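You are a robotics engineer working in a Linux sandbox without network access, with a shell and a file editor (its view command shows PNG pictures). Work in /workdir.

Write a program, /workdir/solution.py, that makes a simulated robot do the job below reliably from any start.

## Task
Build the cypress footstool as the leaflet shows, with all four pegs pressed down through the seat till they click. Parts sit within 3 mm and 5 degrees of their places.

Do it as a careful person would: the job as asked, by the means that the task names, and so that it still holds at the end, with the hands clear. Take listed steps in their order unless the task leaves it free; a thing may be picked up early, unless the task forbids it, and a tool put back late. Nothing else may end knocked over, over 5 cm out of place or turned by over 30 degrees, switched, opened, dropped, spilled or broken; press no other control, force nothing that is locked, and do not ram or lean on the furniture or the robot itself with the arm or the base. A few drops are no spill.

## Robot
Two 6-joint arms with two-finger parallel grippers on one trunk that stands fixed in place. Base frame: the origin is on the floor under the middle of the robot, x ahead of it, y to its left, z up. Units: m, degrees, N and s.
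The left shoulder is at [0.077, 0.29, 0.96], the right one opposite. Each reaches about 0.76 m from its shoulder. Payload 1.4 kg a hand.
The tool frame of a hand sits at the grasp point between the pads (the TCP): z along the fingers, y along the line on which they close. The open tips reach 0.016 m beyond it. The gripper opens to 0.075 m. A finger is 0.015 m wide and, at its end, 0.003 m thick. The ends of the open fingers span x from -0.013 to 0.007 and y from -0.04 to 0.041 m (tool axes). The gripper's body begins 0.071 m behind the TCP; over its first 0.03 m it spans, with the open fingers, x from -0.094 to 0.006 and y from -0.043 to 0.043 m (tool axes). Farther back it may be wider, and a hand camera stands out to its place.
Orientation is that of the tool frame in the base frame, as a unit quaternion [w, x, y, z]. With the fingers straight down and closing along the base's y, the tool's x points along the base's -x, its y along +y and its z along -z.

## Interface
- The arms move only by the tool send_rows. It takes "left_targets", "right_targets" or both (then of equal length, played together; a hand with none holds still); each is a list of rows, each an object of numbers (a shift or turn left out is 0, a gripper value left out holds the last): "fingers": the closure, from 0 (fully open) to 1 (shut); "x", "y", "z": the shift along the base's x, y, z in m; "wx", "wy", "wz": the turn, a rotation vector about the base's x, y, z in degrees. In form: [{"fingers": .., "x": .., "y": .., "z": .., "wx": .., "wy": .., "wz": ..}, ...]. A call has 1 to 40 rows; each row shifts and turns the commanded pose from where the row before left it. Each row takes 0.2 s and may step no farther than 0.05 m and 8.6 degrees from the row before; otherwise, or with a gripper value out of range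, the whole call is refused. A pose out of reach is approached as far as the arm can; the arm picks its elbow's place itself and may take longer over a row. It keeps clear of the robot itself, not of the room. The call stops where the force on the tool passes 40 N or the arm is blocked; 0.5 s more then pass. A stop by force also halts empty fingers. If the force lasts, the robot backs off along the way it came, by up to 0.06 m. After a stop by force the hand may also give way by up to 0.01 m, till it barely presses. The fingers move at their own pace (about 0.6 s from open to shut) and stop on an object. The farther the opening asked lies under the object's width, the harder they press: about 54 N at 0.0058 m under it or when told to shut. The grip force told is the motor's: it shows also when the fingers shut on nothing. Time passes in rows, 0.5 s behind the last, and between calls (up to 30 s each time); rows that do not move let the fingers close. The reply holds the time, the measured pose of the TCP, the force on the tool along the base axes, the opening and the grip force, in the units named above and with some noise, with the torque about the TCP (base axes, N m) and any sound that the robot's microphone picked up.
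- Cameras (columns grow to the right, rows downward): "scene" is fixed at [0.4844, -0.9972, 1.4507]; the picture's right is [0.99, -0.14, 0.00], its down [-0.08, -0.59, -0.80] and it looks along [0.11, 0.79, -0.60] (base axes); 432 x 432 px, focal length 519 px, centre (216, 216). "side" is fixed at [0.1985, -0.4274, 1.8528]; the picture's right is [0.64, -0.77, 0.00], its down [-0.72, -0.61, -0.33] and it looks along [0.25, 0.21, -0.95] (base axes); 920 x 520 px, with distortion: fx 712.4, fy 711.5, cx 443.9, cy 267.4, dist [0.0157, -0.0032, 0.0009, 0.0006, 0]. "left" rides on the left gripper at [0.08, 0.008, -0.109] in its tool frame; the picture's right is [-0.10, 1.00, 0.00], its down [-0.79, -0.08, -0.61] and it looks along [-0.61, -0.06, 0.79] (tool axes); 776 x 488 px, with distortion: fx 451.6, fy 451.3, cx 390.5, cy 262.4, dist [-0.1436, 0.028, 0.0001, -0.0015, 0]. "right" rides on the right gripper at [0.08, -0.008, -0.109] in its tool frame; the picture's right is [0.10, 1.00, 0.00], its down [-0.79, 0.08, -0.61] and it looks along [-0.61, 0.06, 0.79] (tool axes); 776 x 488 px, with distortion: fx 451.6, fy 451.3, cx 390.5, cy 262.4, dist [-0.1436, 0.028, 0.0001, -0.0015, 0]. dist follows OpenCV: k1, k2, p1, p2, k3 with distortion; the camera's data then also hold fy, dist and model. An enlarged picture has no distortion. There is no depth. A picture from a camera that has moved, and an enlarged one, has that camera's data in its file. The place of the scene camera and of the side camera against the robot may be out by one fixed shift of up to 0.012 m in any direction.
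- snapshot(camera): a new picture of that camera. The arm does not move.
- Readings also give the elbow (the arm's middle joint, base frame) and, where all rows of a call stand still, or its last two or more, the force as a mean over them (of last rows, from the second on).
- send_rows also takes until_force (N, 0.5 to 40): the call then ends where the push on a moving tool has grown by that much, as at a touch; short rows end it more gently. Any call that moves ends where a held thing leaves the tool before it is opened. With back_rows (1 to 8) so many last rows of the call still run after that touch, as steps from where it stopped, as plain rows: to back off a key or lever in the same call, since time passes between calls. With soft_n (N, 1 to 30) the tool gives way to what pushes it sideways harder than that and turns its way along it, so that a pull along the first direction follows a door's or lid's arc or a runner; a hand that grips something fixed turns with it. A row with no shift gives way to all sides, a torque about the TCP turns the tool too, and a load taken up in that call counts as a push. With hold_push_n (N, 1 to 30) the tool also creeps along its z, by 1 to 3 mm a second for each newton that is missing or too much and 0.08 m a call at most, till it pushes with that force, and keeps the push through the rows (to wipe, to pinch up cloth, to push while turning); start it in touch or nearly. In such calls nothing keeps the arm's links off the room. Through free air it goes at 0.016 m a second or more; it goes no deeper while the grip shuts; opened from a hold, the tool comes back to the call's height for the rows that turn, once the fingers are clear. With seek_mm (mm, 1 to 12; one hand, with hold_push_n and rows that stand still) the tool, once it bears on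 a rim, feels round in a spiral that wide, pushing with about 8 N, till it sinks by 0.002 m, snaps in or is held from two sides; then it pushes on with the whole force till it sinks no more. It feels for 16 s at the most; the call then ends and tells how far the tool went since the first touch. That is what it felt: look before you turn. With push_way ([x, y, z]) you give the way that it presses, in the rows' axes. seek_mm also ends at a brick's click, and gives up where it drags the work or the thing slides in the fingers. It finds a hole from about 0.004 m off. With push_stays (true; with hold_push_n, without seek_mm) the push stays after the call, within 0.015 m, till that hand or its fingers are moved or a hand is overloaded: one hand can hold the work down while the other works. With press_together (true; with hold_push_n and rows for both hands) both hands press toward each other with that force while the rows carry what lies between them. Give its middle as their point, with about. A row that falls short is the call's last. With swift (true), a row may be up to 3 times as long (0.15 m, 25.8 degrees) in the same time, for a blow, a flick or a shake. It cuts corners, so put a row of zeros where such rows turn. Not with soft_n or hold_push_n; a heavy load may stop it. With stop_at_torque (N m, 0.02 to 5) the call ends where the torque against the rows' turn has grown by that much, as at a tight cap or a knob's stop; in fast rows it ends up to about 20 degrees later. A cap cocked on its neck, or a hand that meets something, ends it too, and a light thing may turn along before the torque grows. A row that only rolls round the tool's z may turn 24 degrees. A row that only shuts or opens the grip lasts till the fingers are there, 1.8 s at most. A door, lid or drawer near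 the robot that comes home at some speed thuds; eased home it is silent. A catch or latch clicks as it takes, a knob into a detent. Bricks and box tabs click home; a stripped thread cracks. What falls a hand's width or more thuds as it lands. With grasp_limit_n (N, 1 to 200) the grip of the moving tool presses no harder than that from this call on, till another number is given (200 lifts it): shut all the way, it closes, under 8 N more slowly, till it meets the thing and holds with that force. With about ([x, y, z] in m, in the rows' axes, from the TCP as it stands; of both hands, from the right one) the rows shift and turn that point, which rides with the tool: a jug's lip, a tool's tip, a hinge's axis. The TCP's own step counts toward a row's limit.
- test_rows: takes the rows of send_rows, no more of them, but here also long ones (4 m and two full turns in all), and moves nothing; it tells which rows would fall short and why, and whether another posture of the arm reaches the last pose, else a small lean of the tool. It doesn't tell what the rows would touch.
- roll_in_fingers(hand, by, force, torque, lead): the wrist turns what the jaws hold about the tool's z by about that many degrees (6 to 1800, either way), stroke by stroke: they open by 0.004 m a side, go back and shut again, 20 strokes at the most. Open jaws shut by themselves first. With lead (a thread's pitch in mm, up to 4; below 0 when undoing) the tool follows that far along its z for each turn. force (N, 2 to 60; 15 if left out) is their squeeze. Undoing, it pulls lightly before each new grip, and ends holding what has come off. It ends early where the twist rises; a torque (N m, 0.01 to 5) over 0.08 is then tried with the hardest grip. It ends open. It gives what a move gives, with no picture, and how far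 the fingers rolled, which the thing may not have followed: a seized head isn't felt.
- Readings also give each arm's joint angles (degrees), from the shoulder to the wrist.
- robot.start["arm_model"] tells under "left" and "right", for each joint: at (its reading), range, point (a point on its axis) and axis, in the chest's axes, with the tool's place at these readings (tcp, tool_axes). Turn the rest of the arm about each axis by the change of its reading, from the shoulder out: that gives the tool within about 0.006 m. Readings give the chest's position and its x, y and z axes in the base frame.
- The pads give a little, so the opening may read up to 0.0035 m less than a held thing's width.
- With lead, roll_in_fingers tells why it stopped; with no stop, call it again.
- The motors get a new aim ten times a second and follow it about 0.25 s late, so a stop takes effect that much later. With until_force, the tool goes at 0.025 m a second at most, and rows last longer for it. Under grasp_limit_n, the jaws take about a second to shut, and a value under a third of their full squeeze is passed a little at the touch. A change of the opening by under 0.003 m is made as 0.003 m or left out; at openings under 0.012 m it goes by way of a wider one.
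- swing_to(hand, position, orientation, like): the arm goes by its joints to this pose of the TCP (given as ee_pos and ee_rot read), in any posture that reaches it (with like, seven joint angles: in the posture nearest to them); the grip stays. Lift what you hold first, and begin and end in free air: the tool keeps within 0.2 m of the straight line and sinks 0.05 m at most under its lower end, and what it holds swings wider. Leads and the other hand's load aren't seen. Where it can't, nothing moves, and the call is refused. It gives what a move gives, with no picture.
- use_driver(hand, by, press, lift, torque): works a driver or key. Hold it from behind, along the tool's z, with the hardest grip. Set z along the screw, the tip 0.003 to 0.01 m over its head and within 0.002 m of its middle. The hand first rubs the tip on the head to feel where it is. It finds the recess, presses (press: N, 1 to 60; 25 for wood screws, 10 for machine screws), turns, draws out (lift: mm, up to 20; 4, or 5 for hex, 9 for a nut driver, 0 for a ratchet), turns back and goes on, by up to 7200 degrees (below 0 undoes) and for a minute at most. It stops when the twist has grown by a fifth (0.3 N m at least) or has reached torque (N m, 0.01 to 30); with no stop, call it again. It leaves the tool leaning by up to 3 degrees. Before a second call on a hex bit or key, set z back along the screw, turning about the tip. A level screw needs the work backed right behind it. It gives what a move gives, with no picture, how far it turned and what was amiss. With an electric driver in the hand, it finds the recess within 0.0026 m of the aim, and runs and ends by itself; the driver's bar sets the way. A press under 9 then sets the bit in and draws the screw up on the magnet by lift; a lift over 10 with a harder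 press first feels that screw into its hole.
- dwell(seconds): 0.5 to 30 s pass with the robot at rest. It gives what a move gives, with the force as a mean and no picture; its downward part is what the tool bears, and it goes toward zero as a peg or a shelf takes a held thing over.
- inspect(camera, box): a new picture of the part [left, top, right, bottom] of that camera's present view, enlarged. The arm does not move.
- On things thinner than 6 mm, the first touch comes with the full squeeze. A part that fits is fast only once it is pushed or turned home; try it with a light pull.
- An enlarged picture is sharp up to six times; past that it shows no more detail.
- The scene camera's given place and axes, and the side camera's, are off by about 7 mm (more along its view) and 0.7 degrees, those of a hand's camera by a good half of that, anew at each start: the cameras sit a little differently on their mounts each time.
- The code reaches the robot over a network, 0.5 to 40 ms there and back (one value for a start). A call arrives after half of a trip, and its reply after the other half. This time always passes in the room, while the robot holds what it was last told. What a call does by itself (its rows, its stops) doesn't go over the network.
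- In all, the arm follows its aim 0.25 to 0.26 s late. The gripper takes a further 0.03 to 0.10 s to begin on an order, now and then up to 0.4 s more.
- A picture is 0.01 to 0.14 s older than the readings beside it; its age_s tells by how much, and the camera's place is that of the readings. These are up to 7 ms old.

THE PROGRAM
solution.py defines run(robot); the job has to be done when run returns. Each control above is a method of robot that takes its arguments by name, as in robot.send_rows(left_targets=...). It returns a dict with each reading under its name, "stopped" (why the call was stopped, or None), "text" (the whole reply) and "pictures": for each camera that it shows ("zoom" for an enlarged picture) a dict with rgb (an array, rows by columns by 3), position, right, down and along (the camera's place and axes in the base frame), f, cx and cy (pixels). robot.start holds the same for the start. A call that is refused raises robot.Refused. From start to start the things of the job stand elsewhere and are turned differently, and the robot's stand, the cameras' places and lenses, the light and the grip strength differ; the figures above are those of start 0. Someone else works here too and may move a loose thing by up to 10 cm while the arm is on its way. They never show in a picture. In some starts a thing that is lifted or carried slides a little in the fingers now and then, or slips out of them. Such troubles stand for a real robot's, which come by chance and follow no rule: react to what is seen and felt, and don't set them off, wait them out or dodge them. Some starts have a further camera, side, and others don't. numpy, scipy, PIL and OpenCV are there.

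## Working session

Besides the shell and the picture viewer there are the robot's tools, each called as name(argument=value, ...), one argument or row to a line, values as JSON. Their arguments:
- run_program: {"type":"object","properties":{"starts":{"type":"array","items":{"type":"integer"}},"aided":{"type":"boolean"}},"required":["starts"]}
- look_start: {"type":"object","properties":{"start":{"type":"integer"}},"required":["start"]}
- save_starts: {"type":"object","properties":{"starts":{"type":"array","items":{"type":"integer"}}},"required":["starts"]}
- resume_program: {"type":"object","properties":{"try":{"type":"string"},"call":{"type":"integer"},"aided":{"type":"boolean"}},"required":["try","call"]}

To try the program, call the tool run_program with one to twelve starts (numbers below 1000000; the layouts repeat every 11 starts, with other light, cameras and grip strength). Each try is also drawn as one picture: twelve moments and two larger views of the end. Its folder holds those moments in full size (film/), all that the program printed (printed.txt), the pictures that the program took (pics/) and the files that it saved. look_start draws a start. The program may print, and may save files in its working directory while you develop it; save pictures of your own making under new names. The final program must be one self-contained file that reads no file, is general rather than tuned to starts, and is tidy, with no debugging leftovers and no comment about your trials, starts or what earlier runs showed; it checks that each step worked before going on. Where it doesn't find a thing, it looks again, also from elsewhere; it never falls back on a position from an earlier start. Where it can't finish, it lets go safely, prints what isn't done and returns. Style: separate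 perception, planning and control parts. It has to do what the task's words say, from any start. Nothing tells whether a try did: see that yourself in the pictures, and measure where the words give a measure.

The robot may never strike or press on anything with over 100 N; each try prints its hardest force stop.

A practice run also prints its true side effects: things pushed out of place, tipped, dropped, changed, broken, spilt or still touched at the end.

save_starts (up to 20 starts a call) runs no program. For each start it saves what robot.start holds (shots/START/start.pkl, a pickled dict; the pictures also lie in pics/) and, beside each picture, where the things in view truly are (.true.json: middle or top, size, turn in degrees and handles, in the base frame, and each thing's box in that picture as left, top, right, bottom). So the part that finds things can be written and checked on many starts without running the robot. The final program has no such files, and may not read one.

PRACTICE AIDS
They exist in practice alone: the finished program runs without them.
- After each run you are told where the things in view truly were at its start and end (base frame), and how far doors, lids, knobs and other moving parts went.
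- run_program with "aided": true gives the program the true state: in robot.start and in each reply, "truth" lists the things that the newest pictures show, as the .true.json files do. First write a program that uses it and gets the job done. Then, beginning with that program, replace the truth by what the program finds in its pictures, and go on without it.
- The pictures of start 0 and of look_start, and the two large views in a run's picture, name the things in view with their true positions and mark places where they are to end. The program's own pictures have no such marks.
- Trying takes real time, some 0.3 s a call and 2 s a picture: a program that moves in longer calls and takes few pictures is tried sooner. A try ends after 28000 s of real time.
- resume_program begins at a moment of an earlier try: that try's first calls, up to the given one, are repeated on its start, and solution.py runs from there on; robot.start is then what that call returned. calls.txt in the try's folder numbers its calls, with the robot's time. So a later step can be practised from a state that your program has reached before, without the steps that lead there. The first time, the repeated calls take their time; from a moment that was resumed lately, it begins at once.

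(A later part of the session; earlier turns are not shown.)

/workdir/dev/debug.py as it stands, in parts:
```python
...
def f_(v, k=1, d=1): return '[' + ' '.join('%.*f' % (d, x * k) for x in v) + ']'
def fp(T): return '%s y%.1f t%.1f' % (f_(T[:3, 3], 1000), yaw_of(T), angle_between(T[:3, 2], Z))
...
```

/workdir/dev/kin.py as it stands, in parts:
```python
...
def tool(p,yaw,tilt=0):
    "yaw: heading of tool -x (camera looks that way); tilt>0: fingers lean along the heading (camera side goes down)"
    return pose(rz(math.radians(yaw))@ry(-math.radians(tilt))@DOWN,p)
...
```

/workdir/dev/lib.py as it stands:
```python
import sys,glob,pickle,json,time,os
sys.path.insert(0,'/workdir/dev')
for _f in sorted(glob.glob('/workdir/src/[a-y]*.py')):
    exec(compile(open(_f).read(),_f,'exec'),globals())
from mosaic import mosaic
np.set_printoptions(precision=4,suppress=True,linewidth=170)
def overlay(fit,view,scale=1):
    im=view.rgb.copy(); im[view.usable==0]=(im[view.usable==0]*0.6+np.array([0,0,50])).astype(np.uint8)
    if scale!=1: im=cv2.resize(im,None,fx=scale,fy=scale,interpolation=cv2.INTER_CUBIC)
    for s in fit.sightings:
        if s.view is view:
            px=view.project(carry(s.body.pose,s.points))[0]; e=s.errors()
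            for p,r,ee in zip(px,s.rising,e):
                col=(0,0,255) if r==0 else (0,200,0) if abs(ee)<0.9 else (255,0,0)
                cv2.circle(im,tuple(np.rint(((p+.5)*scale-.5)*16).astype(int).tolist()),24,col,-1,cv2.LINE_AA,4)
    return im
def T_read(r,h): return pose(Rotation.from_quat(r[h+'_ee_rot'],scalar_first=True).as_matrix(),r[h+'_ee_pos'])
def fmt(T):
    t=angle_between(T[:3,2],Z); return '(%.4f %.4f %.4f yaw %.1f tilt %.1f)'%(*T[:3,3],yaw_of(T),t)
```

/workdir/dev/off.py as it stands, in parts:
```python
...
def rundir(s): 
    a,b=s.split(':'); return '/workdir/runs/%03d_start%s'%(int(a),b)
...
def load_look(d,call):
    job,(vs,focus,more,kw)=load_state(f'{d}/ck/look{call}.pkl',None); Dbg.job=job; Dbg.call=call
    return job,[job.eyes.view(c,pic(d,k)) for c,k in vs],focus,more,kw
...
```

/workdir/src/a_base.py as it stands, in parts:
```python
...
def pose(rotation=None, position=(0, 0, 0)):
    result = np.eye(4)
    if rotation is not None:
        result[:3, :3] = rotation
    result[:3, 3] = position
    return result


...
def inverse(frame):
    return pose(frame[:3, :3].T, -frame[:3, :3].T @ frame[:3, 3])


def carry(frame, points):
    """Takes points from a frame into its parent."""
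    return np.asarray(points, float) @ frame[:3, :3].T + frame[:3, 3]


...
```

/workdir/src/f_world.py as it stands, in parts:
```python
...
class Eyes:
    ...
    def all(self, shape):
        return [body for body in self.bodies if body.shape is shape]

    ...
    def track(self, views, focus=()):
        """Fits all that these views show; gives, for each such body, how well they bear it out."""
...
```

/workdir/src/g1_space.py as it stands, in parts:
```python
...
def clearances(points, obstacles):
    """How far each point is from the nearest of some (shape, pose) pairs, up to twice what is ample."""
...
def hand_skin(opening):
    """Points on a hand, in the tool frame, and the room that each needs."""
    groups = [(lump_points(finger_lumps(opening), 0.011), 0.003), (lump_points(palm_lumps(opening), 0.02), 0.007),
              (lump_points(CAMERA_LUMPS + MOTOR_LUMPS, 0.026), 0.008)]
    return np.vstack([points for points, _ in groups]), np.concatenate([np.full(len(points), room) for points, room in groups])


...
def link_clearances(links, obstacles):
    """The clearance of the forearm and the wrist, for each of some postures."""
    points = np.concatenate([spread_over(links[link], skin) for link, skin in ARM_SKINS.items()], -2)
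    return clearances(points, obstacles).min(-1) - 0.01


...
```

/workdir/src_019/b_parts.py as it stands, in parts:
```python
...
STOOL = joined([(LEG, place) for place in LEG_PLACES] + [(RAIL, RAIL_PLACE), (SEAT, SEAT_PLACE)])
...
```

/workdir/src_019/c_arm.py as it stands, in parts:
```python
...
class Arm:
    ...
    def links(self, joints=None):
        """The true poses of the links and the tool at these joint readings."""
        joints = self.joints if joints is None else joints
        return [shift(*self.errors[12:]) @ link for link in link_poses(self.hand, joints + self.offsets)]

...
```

resume_program(
  try="021_start60",
  call=213,
)

```text
start 60: the program ran to its end; ended at 330 s after 14 calls; force stops 0; side effects: none; picture: runs/024_start60/film.png
truly, at the start (base frame, m): footstool leg middle [0.559, 0.034, 0.806], turned -87.0 degrees; footstool leg middle [0.402, -0.251, 0.806], turned -67.0 degrees; footstool rail middle [0.606, -0.114, 0.762], turned 143.0 degrees; footstool seat middle [0.564, 0.271, 0.751], turned 81.0 degrees; cherry peg middle [0.471, 0.086, 0.746], turned -57.0 degrees; cherry peg middle [0.357, 0.032, 0.746], turned 174.0 degrees; cherry peg middle [0.382, 0.084, 0.746], turned -62.0 degrees; cherry peg middle [0.413, 0.304, 0.746], turned 171.0 degrees
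truly, at the end (base frame, m): footstool leg middle [0.382, -0.046, 0.806], turned -75.0 degrees; footstool leg middle [0.426, -0.209, 0.806], turned -75.0 degrees; footstool rail middle [0.404, -0.128, 0.845], turned -75.0 degrees; footstool seat middle [0.564, 0.271, 0.751], turned 81.0 degrees; cherry peg middle [0.471, 0.086, 0.746], turned -57.0 degrees; cherry peg middle [0.435, 0.209, 0.746], turned 9.0 degrees; cherry peg middle [0.382, 0.084, 0.746], turned -62.0 degrees; cherry peg middle [0.413, 0.304, 0.746], turned 171.0 degrees
in None 0.048 [ 63.2 -41.2  72.6] 1.00 [-1.3 -1.8 -0.2] [-0.1 -0.2 0.4] cam [-2.9 -2.3 1.4]
in None 0.052 [ 63.2 -41.2  72.6] 1.00 [-1.2 -1.8 -0.1] [-0.1 -0.2 0.4] cam [-3.1 -2.2 1.2]
in None 0.025 [ 63.2 -41.2  72.6] 1.00 [-1.2 -1.8 -0.1] [-0.1 -0.2 0.4] cam [-3.1 -2.3 1.2]
out1 None 0.049 [ 72.9 -60.4  82.4] 1.00 [-4.9 -3.9 0.6] [-0.2 -0.6 0.1] cam [-2.7 -2.5 1.0]
out1 None 0.046 [ 72.9 -60.4  82.4] 0.99 [-8.1 -3.2 -2.7] [-0.0 0.1 0.1] cam [-3.4 -2.4 0.2]
out1 None 0.029 [ 72.9 -60.4  82.4] 0.99 [-8.1 -3.3 -2.7] [-0.1 0.0 0.1] cam [-3.4 -2.4 0.2]
far None 0.05 [ 75.3 -64.7  85.3] 1.00 [-6.6 -2.8 2.3] [-0.2 -1.2 0.2] cam [-2.8 -2.4 0.9]
far None 0.047 [ 75.3 -64.7  85.3] 0.99 [-9.2 -2.2 0.2] [-0.1 -0.7 0.2] cam [-2.3 -2.0 0.4]
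far None 0.03 [ 75.3 -64.7  85.3] 0.99 [-12.7 -1.4 -4.0] [-0.0 -0.1 0.2] cam [-1.9 -2.1 -0.1]
```

```bash
cd /workdir; grep -E "^= site|TROUBLE|^take|^press|^fit_in" runs/021_start66/log.txt | cut -c1-250 | head -44; awk '/^fit_in/{c++} c==4' runs/021_start66/log.txt | cut -c1-200 | head -50
```

```text
= site [520.0 -325.0 740.0] y90.0 t0.0 built 0   
take right rail [512.4 -272.2 740.0] y151.2 t0.0  
= site [520.0 -325.0 740.0] y90.0 t0.0 built 0   
take right leg [445.6 -457.3 740.0] y129.1 t0.0  
= site [520.4 -325.5 740.0] y90.0 t0.0 built 1 leg[-0.0 -0.0 0.0] y-0.0 t0.0   
take right leg [514.6 -169.2 740.0] y81.1 t0.0  
fit_in right   
= site [520.8 -325.3 740.0] y90.0 t0.0 built 2 leg[-0.2 0.0 0.1] y-0.1 t0.0 leg[0.2 0.1 0.1] y0.1 t0.0   
take right rail [381.0 -359.3 740.0] y-100.0 t0.0  
fit_in right   
= site [520.8 -325.2 740.0] y89.9 t0.0 built 3 leg[-0.2 0.0 0.0] y0.0 t0.0 leg[0.2 0.1 0.0] y-0.1 t0.0 rail[-0.8 0.3 1.0] y-0.1 t0.2   
take right seat [520.3 18.8 740.0] y97.0 t0.0  
fit_in right   
= site [520.4 -325.5 740.0] y89.9 t0.0 built 4 leg[0.5 -0.4 0.1] y-0.2 t0.0 leg[0.4 -0.3 0.0] y0.0 t0.0 rail[-0.1 0.0 1.1] y-0.3 t0.1 seat[0.0 -0.0 -0.1] y0.0 t0.0   
take right peg [320.0 -395.9 746.0] y87.5 t90.0  
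fit_in right   
= site [520.9 -325.8 740.0] y90.0 t0.1 built 4 leg[0.8 0.1 -0.0] y-0.2 t0.1 leg[0.6 0.3 0.1] y-0.0 t0.1 rail[0.2 0.5 1.1] y-0.4 t0.2 seat[0.4 0.5 -0.1] y-0.0 t0.1 {0: 23.8}  
press   stool [520.9 -325.8 740.0] y-90.0 t0.1 
= site [522.2 -326.3 740.0] y90.0 t0.0 built 4  {0} 
take right peg [354.8 -302.6 746.0] y-86.0 t90.0  
fit_in right   
!! TROUBLE at 262 the peg is not where it was expected < fit_in line_up look
= site [504.0 -348.1 740.0] y84.1 t0.0 built 4  {0} 
take right peg [388.0 178.0 746.0] y-101.2 t90.0  
fit_in right   
= site [517.5 -349.7 740.0] y88.2 t0.1 built 4 {1: 25.2} {0} 
press   stool [517.5 -349.7 740.0] y-91.8 t0.1 
= site [517.5 -349.4 740.0] y88.2 t0.0 built 4  {0, 1} 
take right peg [361.2 -302.9 746.0] y85.9 t90.0  
fit_in right   
= site [517.2 -349.4 740.0] y88.1 t0.0 built 4 {2: 18.5} {0, 1} 
press   stool [517.2 -349.4 740.0] y-91.9 t0.0 
!! TROUBLE at 394 a peg did not click < press
= site [517.6 -348.6 740.0] y87.9 t0.0 built 4 {2: 19.1} {0, 1} 
press   stool [517.6 -348.6 740.0] y-92.1 t0.0 
!! TROUBLE at 423 a peg did not click < press
= site [518.2 -348.1 740.0] y87.6 t0.0 built 4 {2: 19.0} {0, 1} 
press   stool [518.2 -348.1 740.0] y-92.4 t0.0 
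!! TROUBLE at 456 a peg did not click < press
= site [518.3 -347.9 740.0] y87.6 t0.0 built 4 {2: 19.0} {0, 1} 
press   stool [518.3 -347.9 740.0] y-92.4 t0.0 
!! TROUBLE at 489 a peg did not click < press
= site [518.7 -347.7 740.0] y87.5 t0.0 built 4 {2: 18.1} {0, 1} 
press   stool [518.7 -347.7 740.0] y-92.5 t0.0 
fit_in right   
   178 258s r n29 cmd[246.5 -39.4 164.2] 95.8d got[247.3 -38.8 161.3] F[-2 1 0] w10.4 g49    
 look 180 rl 1.1s P* 0.96/27 d[0.9 0.6 -6.5] 0.7 S 0.93/646 d[-0.3 -0.2 0.0] 0.1 tool r[1.2 1.0 -1.0] 0.4 s[2 5 5]
   181 260s r n1 cmd[-1.4 0.8 -8.3] 0.8d got[-2.6 0.6 -10.3] F[1 -1 1] w10.4 g50    
   182 261s r n1 cmd[0.8 0.2 1.2] 0.2d got[1.2 0.6 3.5] F[2 -2 0] w10.4 g49    
 look 185 rli 1.2s P* 1.00/30 d[-0.3 -1.5 -1.4] 0.4 S 0.93/762 tool r[-0.2 -1.4 -1.0] 0.2 s[1 2 2]
   186 263s r n1 cmd[0.3 0.9 -1.2] 0.4d got[0.4 0.1 -1.3] F[-2 2 1] w10.4 g50    
   187 264s r n1 cmd[-0.1 0.5 0.0] 0.1d got[-0.3 0.2 0.0] F[1 -0 -1] w10.4 g49    
   188 265s r n5 cmd[0.0 -0.0 -9.9] 0.0d got[-0.3 -0.4 -7.9] F[-1 1 -0] w10.4 g49 {'until_force': 8}   
   189 267s r n7 cmd[0.0 -0.0 -6.1] 0.0d got[-0.5 1.1 -6.9] F[2 -3 1] w10.4 g49 {'until_force': 8}   
let_go right  
   190 268s r n1 cmd[0.0 0.0 0.0] 0.0d got[0.0 0.1 -1.8] F[0 -0 -0] w32.6 g0    
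   191 270s r n4 cmd[-16.9 -30.2 33.2] 0.1d got[-17.4 -31.0 36.5] F[-3 2 -0] w32.6 g0    
 look 194 rli 1.0s P 0.84/49 d[-1.1 -1.8 -1.4] 1.0 S 0.94/780 tool r[0.5 -0.4 0.1] 0.2 s[2 4 4]
== step at call 194 270s 18:27:56
= site [520.9 -325.8 740.0] y90.0 t0.1 built 4 leg[0.8 0.1 -0.0] y-0.2 t0.1 leg[0.6 0.3 0.1] y-0.0 t0.1 rail[0.2 0.5 1.1] y-0.4 t0.2 seat[0.4 0.5 -0.1] y-0.0 t0.1 {0: 23.8}  
park left    
press   stool [520.9 -325.8 740.0] y-90.0 t0.1 
   195 276s r n20 cmd[25.3 37.3 -10.2] 117.5d got[26.8 37.7 -10.1] F[-2 1 -1] w0.0 g37    
 look 196 r 0.4s S 0.89/104 d[1.2 -0.6 -0.0] 0.1 tool r[1.7 0.9 -2.7] 0.8 s[3 5 5]
   197 278s r n2 cmd[-1.2 -2.4 -16.1] 1.3d got[-1.6 -2.3 -18.1] F[-1 0 -2] w0.0 g38 {'until_force': 20.0}   
 look 198 r 0.3s S 0.88/93 tool r[0.4 -0.4 -0.7] 0.2 s[2 3 3]
   199 279s r n1 cmd[0.4 0.5 0.3] 0.4d got[0.3 -0.2 -0.2] F[-2 0 -0] w0.0 g37    
   200 280s r n4 cmd[-1.7 0.5 -2.9] 0.7d got[-1.5 0.1 -1.4] F[2 -1 1] w0.0 g38    
   201 282s r n5 cmd[-1.4 0.4 -3.7] 0.5d got[-0.5 0.3 -1.8] F[2 -1 5] w0.0 g38    
   202 283s r n5 cmd[-1.8 0.5 -4.7] 0.7d got[0.0 0.5 -3.1] F[-1 -0 3] w0.0 g37    
   203 285s r n4 cmd[0.8 -0.2 -1.7] 0.3d got[0.4 -0.2 -1.3] F[1 0 3] w0.0 g37    
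   204 286s r n4 cmd[-0.1 0.0 -1.5] 0.0d got[-0.1 -0.4 -2.3] F[2 -1 3] w0.0 g38    
   205 287s r n4 cmd[-0.2 0.1 -2.6] 0.1d got[0.5 -0.6 -1.5] F[2 -0 8] w0.0 g38    
   206 289s r n5 cmd[-1.9 0.5 -4.4] 0.7d got[0.0 1.5 -1.7] F[-1 1 9] w0.0 g38    
   207 290s r n4 cmd[-1.2 0.3 -3.5] 0.4d got[0.1 -0.4 -0.9] F[-2 0 10] w0.0 g38    
   208 292s r n4 cmd[-1.0 0.3 -2.3] 0.3d got[-0.2 -0.7 -3.1] F[-2 0 10] w0.0 g37    
   209 293s r n4 cmd[0.3 -0.1 -2.6] 0.1d got[0.1 0.7 -2.3] F[-0 0 11] w0.0 g37   heard: snap ['heard']
   210 294s r n4 cmd[-0.9 0.2 -3.5] 0.3d got[0.2 0.0 -0.6] F[1 -1 15] w0.0 g38    
   211 296s r n8 cmd[9.5 -2.4 13.5] 3.3d got[0.3 -0.5 2.2] F[-4 1 0] w0.0 g38    
   212 298s r n3 cmd[1.3 0.5 32.7] 0.2d got[1.8 0.4 31.0] F[-3 2 -1] w0.0 g37    
== step at call 212 298s 18:28:49
= site [522.2 -326.3 740.0] y90.0 t0.0 built 4  {0} 
park left    
   213 300s l n11 cmd[-18.6 158.1 -2.2] 68.0d got[-18.4 158.4 -1.4] F[0 -0 0] w75.1 g0    
 look 215 il 0.5s B 0.94/94 P 1.00/8 P 1.00/33 P 0.80/8 S 1.00/39 tool l[2.5 -2.5 0.9] 0.8 s[4 3 3]
take right peg [354.8 -302.6 746.0] y-86.0 t90.0  
   216 305s r n14 cmd[-223.9 87.7 -99.9] 75.9d got[-224.4 86.7 -99.6] F[1 -0 0] w31.8 g0    
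 look 217 r 0.3s P 1.00/39 d[0.8 -0.5 0.0] 0.7 tool r[-0.5 -1.1 0.1] 0.3 s[4 3 3]
   218 307s r n6 cmd[-12.2 -24.2 -51.6] 31.0d got[-11.5 -23.7 -51.9] F[-0 0 0] w31.8 g0    
 look 219 r 0.6s b 0.58/15 tool r[-0.4 0.3 0.8] 0.4 s[4 3 3]
   220 308s r n1 cmd[-0.7 -1.4 -0.6] 0.5d got[-0.4 -0.3 0.1] F[0 -0 -0] w31.8 g0    
   221 311s r n3 cmd[15.7 29.1 -28.8] 0.1d got[14.8 29.2 -28.7] F[-0 -1 0] w31.8 g0 {'until_force': 20.0}   
 look 222 r 0.5s b 0.57/3 tool r[-0.3 -1.2 -0.3] 0.3 s[4 3 2]
   223 312s r n1 cmd[1.0 1.2 -2.6] 0.2d got[1.4 1.6 -2.2] F[-1 1 -0] w31.8 g0    
```

```bash
cd /workdir; awk '/^take right peg .354/{c=1} c==1' runs/021_start66/log.txt | sed -n 10,72p | cut -c1-180
```

```text
   224 314s r n8 cmd[-0.0 0.0 -7.9] 0.0d got[-0.8 0.2 -1.0] F[0 -0 -1] w31.8 g0 {'until_force': 8} STOP in row 4 (right hand): touch  ['stopped in row 4 (right hand)']
   225 316s r n1 cmd[0.0 0.0 0.0] 0.0d got[0.5 -1.6 0.0] F[-1 0 1] w11.1 g5 {'grasp_limit_n': 6}   
   226 317s r n1 cmd[0.0 0.0 0.0] 0.0d got[0.9 0.0 -0.1] F[-0 0 0] w10.4 g51 {'grasp_limit_n': 200}   
   227 318s r n2 cmd[0.1 -0.0 24.7] 0.0d got[-1.8 1.0 23.4] F[0 -0 -1] w10.4 g50    
fit_in right   
   228 327s r n39 cmd[119.8 -94.7 166.6] 191.0d got[121.5 -94.4 170.4] F[-0 -0 1] w10.4 g51    
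 look 229 r 0.5s P* 0.89/9 d[-0.8 -0.6 -0.1] 0.4 S 0.84/243 tool
   230 329s r n2 cmd[-1.6 -0.9 -19.6] 0.7d got[-1.5 -1.6 -18.7] F[-0 -0 2] w10.4 g51 {'until_force': 20.0}   
 look 233 rci 1.0s P* 1.00/15 d[-0.6 1.4 2.4] 0.4 S 0.80/548 d[-0.4 -0.2 0.0] 0.1 tool r[-0.2 1.7 0.1] 0.2 s[1 2 2]
   234 331s r n1 cmd[0.0 -0.9 -4.3] 0.3d got[0.0 0.7 -0.8] F[-2 -0 4] w10.4 g51    
   235 332s r n1 cmd[0.0 -0.9 -2.1] 1.0d got[0.7 0.8 -0.2] F[-1 -1 5] w10.4 g51    
   236 333s r n1 cmd[-0.4 -1.4 -1.9] 0.9d got[0.0 -0.4 -0.4] F[-1 1 4] w10.4 g51    
   237 333s r n1 cmd[-0.4 -1.1 -1.7] 0.7d got[0.0 -0.6 -0.4] F[-2 2 4] w10.4 g51    
   238 334s r n1 cmd[-0.4 -0.8 -1.5] 0.5d got[0.4 0.2 -0.2] F[-2 1 5] w10.4 g51    
   239 335s r n1 cmd[-0.7 -0.9 -1.3] 0.4d got[-0.2 -0.4 -0.1] F[-2 -0 7] w10.4 g52    
   240 336s r n1 cmd[-0.6 -0.6 -1.3] 0.5d got[0.1 -0.1 0.0] F[-1 0 6] w10.4 g51    
   241 336s r n1 cmd[-0.6 -0.6 -1.3] 0.4d got[-0.2 -0.7 -0.4] F[-2 1 8] w10.4 g50    
   242 337s r n1 cmd[-0.5 -0.1 -1.0] 0.4d got[0.2 0.7 0.1] F[-3 0 7] w10.4 g51    
   243 338s r n1 cmd[-0.6 -0.6 -1.1] 0.4d got[-0.2 -0.5 0.0] F[-2 -0 9] w10.4 g51    
   244 340s r n6 cmd[-0.1 0.0 -11.9] 0.0d got[1.4 2.2 -2.3] F[-5 -1 16] w10.4 g51 {'until_force': 8}   
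   245 343s r n14 cmd[-0.1 0.0 -14.0] 0.0d got[3.2 2.9 -2.6] F[-3 0 19] w10.4 g51 {'until_force': 8}   
   246 344s r n1 cmd[0.0 -0.0 3.0] 0.0d got[0.2 0.2 0.5] F[-3 0 14] w10.4 g50    
   247 345s r n2 cmd[-5.7 -5.5 3.6] 7.0d got[1.3 -3.8 1.7] F[4 3 12] w10.4 g51    
   248 345s r n1 cmd[-4.2 -0.9 1.2] 0.8d got[-0.8 -2.6 0.4] F[4 2 12] w10.4 g50    
   249 346s r n1 cmd[-3.8 0.7 0.9] 0.7d got[-2.3 -1.8 0.5] F[4 3 11] w10.4 g51    
   250 347s r n1 cmd[-2.4 1.8 0.7] 0.7d got[-1.8 0.0 -0.1] F[4 1 13] w10.4 g51    
 look 251 r 0.9s P* 0.90/10 d[6.5 11.9 1.8] 3.7 b 0.36/65 S 0.71/228 d[-0.2 -0.2 -0.0] 0.1 tool r[5.2 10.3 2.3] 1.2 s[2 3 4]
   252 349s r n1 cmd[-8.3 -8.1 -0.0] 3.3d got[-13.2 -9.1 -10.1] F[6 2 7] w10.4 g51    
   253 350s r n1 cmd[3.4 1.5 6.3] 1.9d got[-0.9 -0.1 0.4] F[3 1 4] w10.4 g51    
   254 350s r n1 cmd[4.0 1.7 6.1] 2.1d got[0.3 0.6 0.6] F[4 0 2] w10.4 g51    
   255 351s r n1 cmd[3.9 1.5 5.7] 1.7d got[0.0 0.3 1.0] F[1 2 1] w10.4 g51    
 look 256 r 1.2s P* 1.00/6 b 0.22/22 S 0.19/176 tool
 look 256 r 0.5s P* 1.00/6 d[-0.1 -1.0 -1.9] 0.4 b 0.47/16 S 0.67/192 d[-7.7 -15.4 0.0] 3.5 tool r[0.0 -0.8 -2.0] 0.5 s[2 2 2]
   257 354s r n2 cmd[-6.9 -8.3 10.5] 4.7d got[-12.9 -8.9 2.5] F[1 1 -2] w10.4 g51    
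   258 355s r n1 cmd[3.9 0.9 4.8] 1.6d got[1.0 -0.3 1.6] F[0 1 -2] w10.4 g51    
   259 355s r n1 cmd[3.4 1.2 3.8] 1.4d got[2.8 0.4 2.8] F[0 0 -1] w10.4 g51    
   260 356s r n1 cmd[1.7 1.0 2.1] 0.9d got[3.6 0.9 5.1] F[0 -0 0] w10.4 g50    
 look 262 ri 1.5s P* 0.40/20 d[-1.5 4.1 -0.7] 3.8 b 0.57/46 S 0.56/484 d[-8.3 -3.5 0.0] 2.0 tool r[-2.5 3.4 0.1] 1.0 s[2 2 3]
 look 262 ri 1.0s P* 0.37/24 d[7.3 6.4 -1.8] 4.6 b 0.55/46 S 0.36/480 d[-1.6 -0.4 -0.0] 0.5 tool r[6.1 5.3 0.0] 1.2 s[2 2 3]
!! TROUBLE at 262 the peg is not where it was expected < fit_in line_up look
== step at call 262 356s 18:30:52
withdraw left 
withdraw right 
survey 
park left   
   263 361s l n8 cmd[37.4 -77.0 -2.0] 43.2d got[36.7 -77.2 -2.8] F[-0 0 -0] w75.1 g0    
 look 267 iclr 2.0s B 0.88/99 P 0.99/36 P 0.92/34 S 0.84/388 p* 0.70/10 tool r[-3.6 -4.1 0.2] 1.0 s[2 2 3]
put_down right  
   268 380s r n40 cmd[53.5 91.2 2.0] 160.0d got[55.5 88.8 3.2] F[-2 1 -0] w10.4 g51    
   269 386s r n28 cmd[-147.1 21.3 -158.5] 53.2d got[-149.7 23.0 -156.4] F[-1 -0 1] w10.4 g50   the right forearm leant on something, up to 5 N ['the right forearm leant on somethin
 look 271 ri 1.1s s 0.26/303 P* 1.00/14 d[-0.8 0.1 -2.9] 5.0 tool r[-0.7 0.4 -0.4] 0.1 s[4 3 3]
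   272 389s r n2 cmd[0.4 2.6 -16.2] 4.9d got[1.7 3.7 -16.7] F[-1 0 1] w10.4 g51 {'until_force': 20.0}  the right forearm leant on something, up to 7 N ['the right forearm leant on 
   273 390s r n1 cmd[-0.9 -0.6 0.2] 0.3d got[-0.2 -1.1 0.1] F[0 -0 0] w10.4 g51    
   274 392s r n14 cmd[-0.0 0.0 -13.6] 0.0d got[-0.2 0.4 -5.1] F[0 -0 2] w10.4 g51 {'until_force': 8} STOP in row 10 (right hand): touch  ['stopped in row 10 (right hand)']
let_go right  
   275 393s r n1 cmd[0.0 0.0 0.0] 0.0d got[3.0 -1.1 0.1] F[1 -0 0] w32.2 g0    
   276 394s r n4 cmd[-4.7 -34.3 33.1] 0.1d got[-5.8 -33.7 31.8] F[-0 1 -1] w32.6 g0    
 look 277 r 0.6s s 0.35/149 tool r[0.8 0.3 -0.1] 0.2 s[4 3 3]
= site [504.0 -348.1 740.0] y84.1 t0.0 built 4  {0} 
park left    
   278 397s l n8 cmd[-38.1 78.3 0.6] 43.5d got[-36.4 79.2 0.2] F[-0 -2 -1] w75.1 g0    
take right peg [388.0 178.0 746.0] y-101.2 t90.0  
   279 402s r n17 cmd[15.7 504.8 53.2] 31.9d got[14.4 504.1 54.4] F[-2 -3 -1] w32.6 g0    
```

View /workdir/runs/021_start66/film.png

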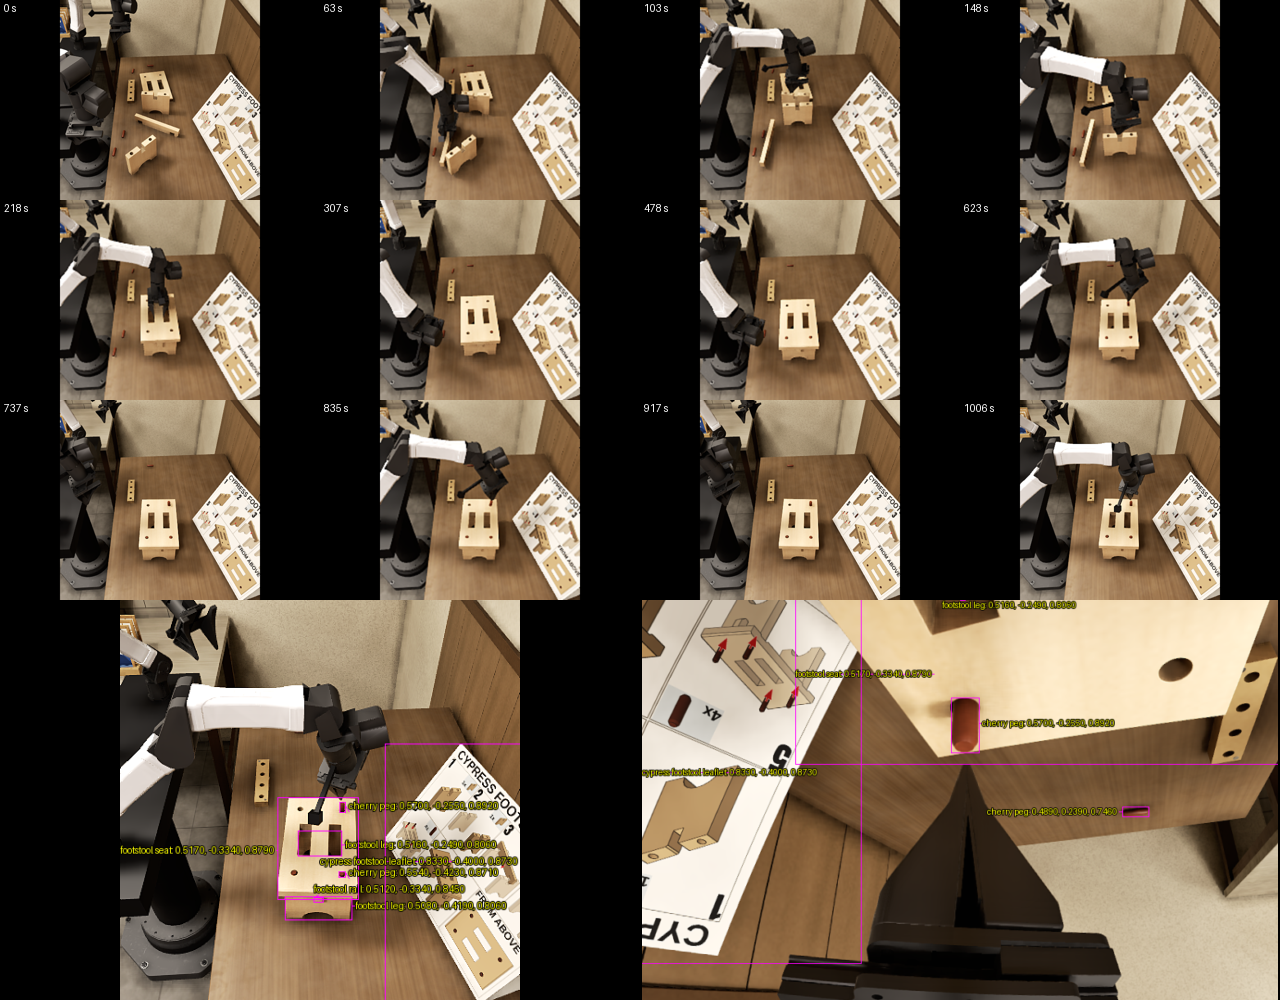

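```bash
cd /workdir/dev; SAY=1 W=600 C=3 python off.py 21:66 229 233 251; cat > t4.py <<'E'
from off import *
d=rundir('21:66')
for c in (222,229,233,251):
    job,views,focus,more,kw=load_look(d,c); a=job.arms[1]; job.eyes.track(views,focus,*more,**kw)
    st=job.eyes.all(STOOL)[0]
    print(c,a.joints.round(0),fp(a.tool.pose),'x',a.tool.pose[:3,0].round(2),'z',a.tool.pose[:3,2].round(2))
    if a.load: 
        print('  in hand',f_(a.in_hand[:3,3],1000),a.in_hand[:3,2].round(2),'nominal',f_(inverse(a.grip.tool)[:3,3],1000),inverse(a.grip.tool)[:3,2].round(2),'peg in stool',fp(inverse(st.pose)@a.load.pose))
        skin,room=hand_skin(0.011); g=clearances(carry(a.tool.pose,skin),[(STOOL,st.pose)]); k=g.argmin(); print('  gap',g[k],skin[k], link_clearances(a.links(),[(STOOL,st.pose)]))
E
python t4.py
```

```text
 look 229 r 0.5s P* 0.89/9 d[-0.8 -0.6 -0.1] 0.4 S 0.84/243 tool
 look 233 rci 1.3s P* 1.00/15 d[-0.6 1.4 2.4] 0.4 S 0.80/548 d[-0.4 -0.2 0.0] 0.1 tool r[-0.2 1.7 0.1] 0.2 s[1 2 2]
 look 251 r 0.8s P* 0.90/10 d[6.5 11.9 1.8] 3.7 b 0.36/65 S 0.71/228 d[-0.2 -0.2 -0.0] 0.1 tool r[5.2 10.3 2.3] 1.2 s[2 3 4]
222 [-20.  22.  54.   4.  45. -80.] [345.3 -321.2 761.2] y-118.8 t134.8 x [-0.34 -0.62 -0.71] z [ 0.34  0.62 -0.7 ]
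229 [-35.  21.  15.  44.  44. 101.] [469.7 -415.9 952.6] y45.6 t135.2 x [0.5  0.51 0.7 ] z [ 0.5   0.5  -0.71]
  in hand [-6.7 -0.0 20.0] [-0.71  0.    0.71] nominal [-6.2 -0.0 21.1] [-0.66  0.37  0.66] peg in stool [84.0 -44.6 193.7] y135.6 t179.6
  gap 0.04559502649691499 [-0.008  -0.0085  0.016 ] 0.049999999999999996
233 [-35.  23.  17.  40.  44. 101.] [468.1 -415.8 933.9] y44.8 t135.2 x [0.5 0.5 0.7] z [ 0.5   0.5  -0.71]
  in hand [-5.5 -0.0 18.1] [-0.7   0.    0.71] nominal [-6.2 -0.0 21.1] [-0.66  0.37  0.66] peg in stool [84.0 -46.0 177.3] y135.3 t179.8
  gap 0.026976933308487577 [-0.008   0.0085  0.016 ] 0.049999999999999996
251 [-35.  23.  18.  38.  43. 101.] [475.5 -409.5 931.7] y46.3 t135.5 x [0.49 0.52 0.7 ] z [ 0.5   0.49 -0.71]
  in hand [-4.4 -0.1 19.8] [-0.66  0.    0.75] nominal [-6.2 -0.0 21.1] [-0.66  0.37  0.66] peg in stool [76.2 -37.0 174.5] y135.8 t176.8
  gap 0.024598694112088454 [-0.008  -0.0085  0.016 ] 0.049999999999999996
```

View /workdir/view/m1.png

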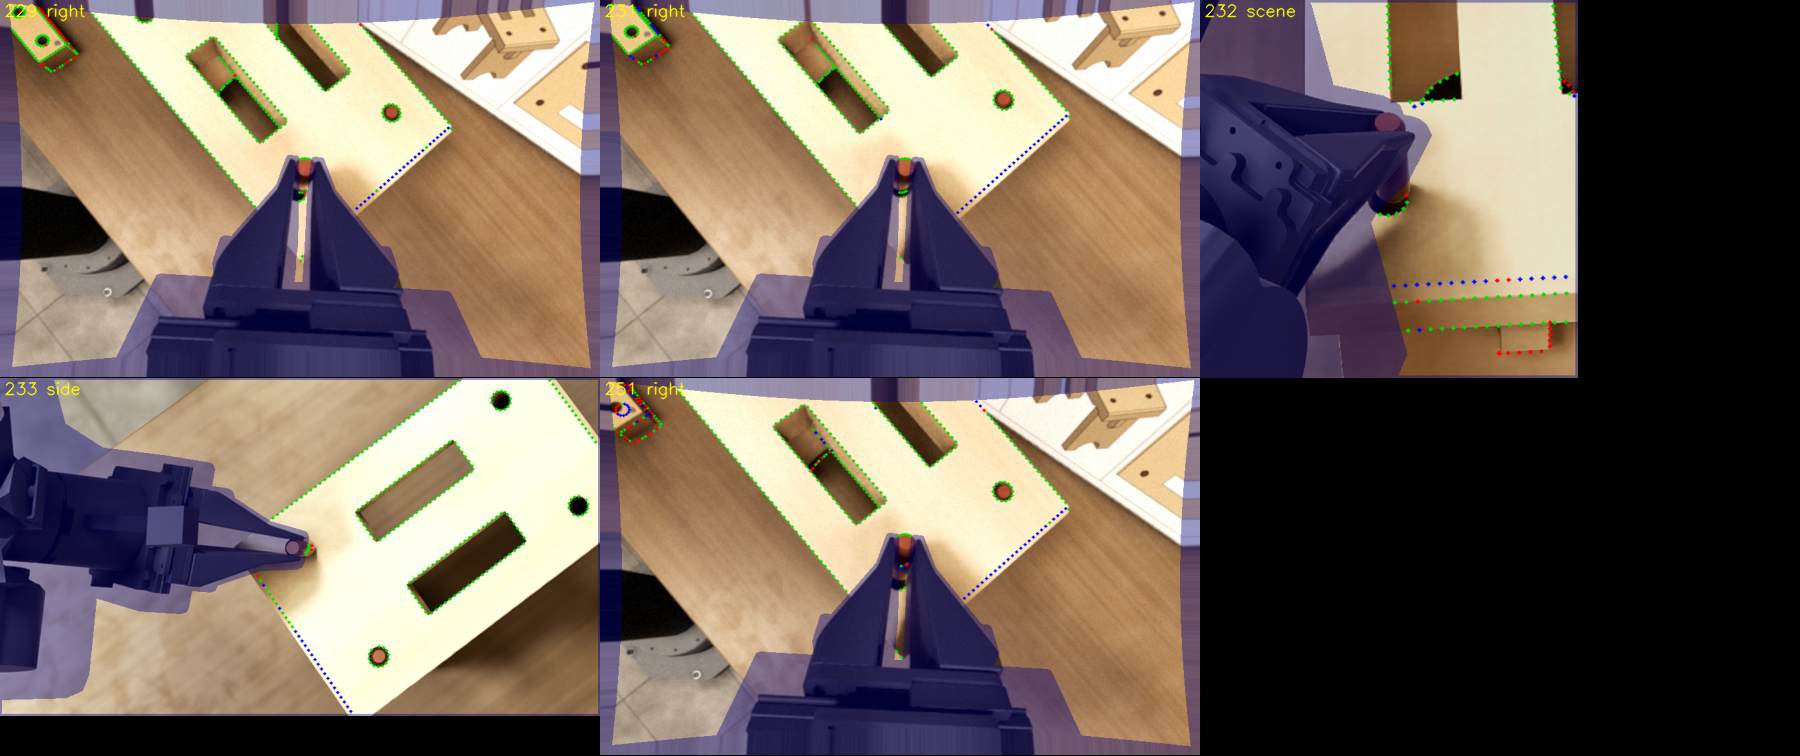

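```bash
cd /workdir; ls; wc -l src/*; ls runs | tail -30
```

```text
dev
pics
runs
shots
solution.py
src
src_019
start0
view
   125 src/a_base.py
   233 src/b_parts.py
   251 src/c_arm.py
   420 src/d_fit.py
   133 src/e_find.py
   314 src/f_world.py
   311 src/g1_space.py
   468 src/g2_moves.py
    88 src/g3_stool.py
   135 src/h_control.py
   244 src/i_skills.py
   211 src/j_job.py
     8 src/z_main.py
  2941 total
017_start35
018_start42
019_start44
019_start45
019_start46
019_start47
019_start48
019_start49
019_start50
019_start51
019_start52
019_start53
019_start54
019_start55
020_start49
021_start56
021_start57
021_start58
021_start59
021_start60
021_start61
021_start62
021_start63
021_start64
021_start65
021_start66
021_start67
022_start60
023_start60
024_start60
```

```bash
cd /workdir; cat src/h_control.py
```

```text
# ======================================================================================
# Control, first part: moving an arm.
# ======================================================================================

ROWS_PER_CALL = 40
PUSH_STEP, BLOCKED, HARDEST_PUSH = 5.0, 20.0, 34.0  # N


class Mishap(Exception):
    """A step did not go as planned; the job looks round and plans again."""


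class Dropped(Mishap):
    def __init__(self, body):
        super().__init__(f"the {NAMES[body.shape]} slipped out of the fingers")
        self.body = body


def eased(poses, longest, widest):
    """Poses along a finely given path, one a row, setting off and arriving gently."""
    efforts = [max(step / longest, spin / widest) for step, spin in itertools.starmap(distance, zip(poses, poses[1:]))]
    done = np.r_[0, np.cumsum(efforts)]
    speeds = np.ones(math.ceil(done[-1] + 1.8))
    speeds[[1, -2]] = 0.75
    speeds[[0, -1]] = 0.35
    places = np.interp(np.cumsum(speeds) / speeds.sum() * done[-1], done, np.arange(len(poses)))
    return [between(poses[k], poses[k + 1], place - k) for place, k in zip(places, np.minimum(places.astype(int), len(poses) - 2))]


def slowed(hand, readings):
    """All but the first of some tool poses, with more between them near a straight elbow, where the hand strays if it is hurried."""
    bends = np.radians(solve_joints(hand, np.array(readings))[:, 2]) + math.atan2(*FOREARM)
    counts = np.nan_to_num(np.abs(np.diff(1 / np.sin(bends.clip(0.25, np.pi / 2)))) / 0.1).astype(int) + 1
    return [between(first, second, (k + 1) / count) for first, second, count in zip(readings, readings[1:], counts) for k in range(count)]


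class Mover:
    """Turns true poses of a tool into rows, and keeps the arm's readings up to date."""

    def __init__(self, robot):
        self.robot = robot

    def send(self, arm, readings, opening=None, origin=None, **options):
        """Plays tool poses, given as they will be read; origin is the last one played, if the tool was held off it."""
        origin = arm.reading if origin is None else origin
        readings = slowed(arm.hand, [origin, *readings])
        rows = [dict(zip(("x", "y", "z", "wx", "wy", "wz"), np.concatenate(difference(*pair)).tolist()))
                for pair in zip([origin, *readings], readings)]
        if opening is not None:
            rows[0]["fingers"] = float(np.clip(1 - opening / FULL_OPENING, 0, 1))
        for first in range(0, len(rows), ROWS_PER_CALL):
            try:
                reply = self.robot.send_rows(**{arm.hand + "_targets": rows[first:first + ROWS_PER_CALL]}, **options)
            except self.robot.Refused as refusal:
                raise Mishap(f"a move was refused: {refusal}") from refusal
            arm.read(reply)
            if reply["stopped"]:
                break
        if arm.load is not None and ("left the tool" in (reply["stopped"] or "") or arm.opening < arm.grip.width - 0.007):
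            body, arm.load = arm.load, None
            raise Dropped(body)
        if "out of reach" in reply["text"] and distance(arm.reading, readings[-1])[0] > 0.004:
            arm.failures.append(solve_joints(arm.hand, readings[-1]))
            raise Mishap(f"the {arm.hand} arm fell short of its aim")
        return reply

    def set_opening(self, arm, opening, **options):
        return self.send(arm, [arm.reading], opening, **options)

    def follow(self, arm, corners, opening=None):
        """Goes through these joint readings in free air."""
        pace = (0.045, 8.0) if arm.load is None else (0.022, 6.5)
        readings = [reading for pair in zip([arm.joints, *corners], corners) for reading in eased(tool_pose(arm.hand, np.linspace(*pair, 25)), *pace)]
        reply = self.send(arm, readings, opening)
        if reply["stopped"] or distance(arm.reading, readings[-1])[0] > 0.02:
            raise Mishap(f"the {arm.hand} arm did not arrive: {reply['stopped']}")

    def reading_for(self, arm, tool):
        joints = arm.solve(tool)
        if joint_room(joints) < -5:
            arm.failures.append(arm.joints)
            raise Mishap(f"the {arm.hand} arm cannot reach its aim")
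        return tool_pose(arm.hand, joints)

    def slide(self, arm, tool, step=0.015, opening=None, **options):
        """Goes straight to a true pose; gives the reply."""
        goal = self.reading_for(arm, tool)
        length, angle = distance(arm.reading, goal)
        count = math.ceil(max(length / step, angle / 5, 1))
        return self.send(arm, [between(arm.reading, goal, (k + 1) / count) for k in range(count)], opening, **options)

    def settle(self, arm, tool, within, points=np.zeros((1, 3)), tries=4):
        """Goes straight through free air, and corrects till some points of the tool are read this near to their aims."""
        for k in range(tries):
            wary = {"until_force": BLOCKED} if arm.tool.pose[2, 3] - tool[2, 3] > 0.015 else {}
            reply = self.slide(arm, between(arm.tool.pose, tool, 0.6 if k else 1.0), **wary)
            if reply["stopped"]:
                raise Mishap(f"the {arm.hand} arm was stopped: {reply['stopped']}")
            if miss(arm.tool.pose, tool, points) < within:
                break

    def push_down(self, arm, tip, deepest):
        """Pushes straight down with a point of the tool, a little harder each time, till it clicks or goes no further.

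        The soft joints would let the tip skid, so they are sent further by as much as they give. Tells whether it clicked.
        """
        start, sent, idle_force = arm.tool.pose, arm.reading, arm.force[2]
        force, clicked = 0.0, False

        def loaded(force):
            joints = arm.solve(raised(start, arm.tool.pose[2, 3] - start[2, 3]))
            return tool_pose(arm.hand, joints + joint_give(arm.hand, joints, tip, -force * Z))

        def bear(force):
            wanted = loaded(force)
            rows = math.ceil(distance(sent, wanted)[0] / 0.004) + 1
            return wanted, self.send(arm, [between(sent, wanted, (k + 1) / rows) for k in range(rows)] + [wanted] * 2, origin=sent)

        skid = norm((carry(loaded(PUSH_STEP), tip) - carry(loaded(0.0), tip))[:2])
        step = PUSH_STEP * np.clip(0.002 / max(skid, 1e-6), 0.5, 1)
        for _ in range(40):
            force = min(force, max(arm.force[2] - idle_force, 0) + 0.4 * step) + step
            sent, reply = bear(force)
            home, clicked = clicked, clicked or any(sound in str(reply.get("heard")) for sound in ("click", "snap"))
            strayed = norm((carry(arm.tool.pose, tip) - carry(start, tip))[:2]) > 0.005
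            if reply["stopped"]:
                return clicked
            if home or strayed or max(force, arm.force[2]) > HARDEST_PUSH or arm.tool.pose[2, 3] < start[2, 3] - deepest:
                break
        bear(0.0)
        return clicked

    def lower(self, arm, depth, force, step=0.001):
        """Goes straight down till it meets this force; gives the reply."""
        return self.slide(arm, raised(arm.tool.pose, -depth), step, until_force=force)
```

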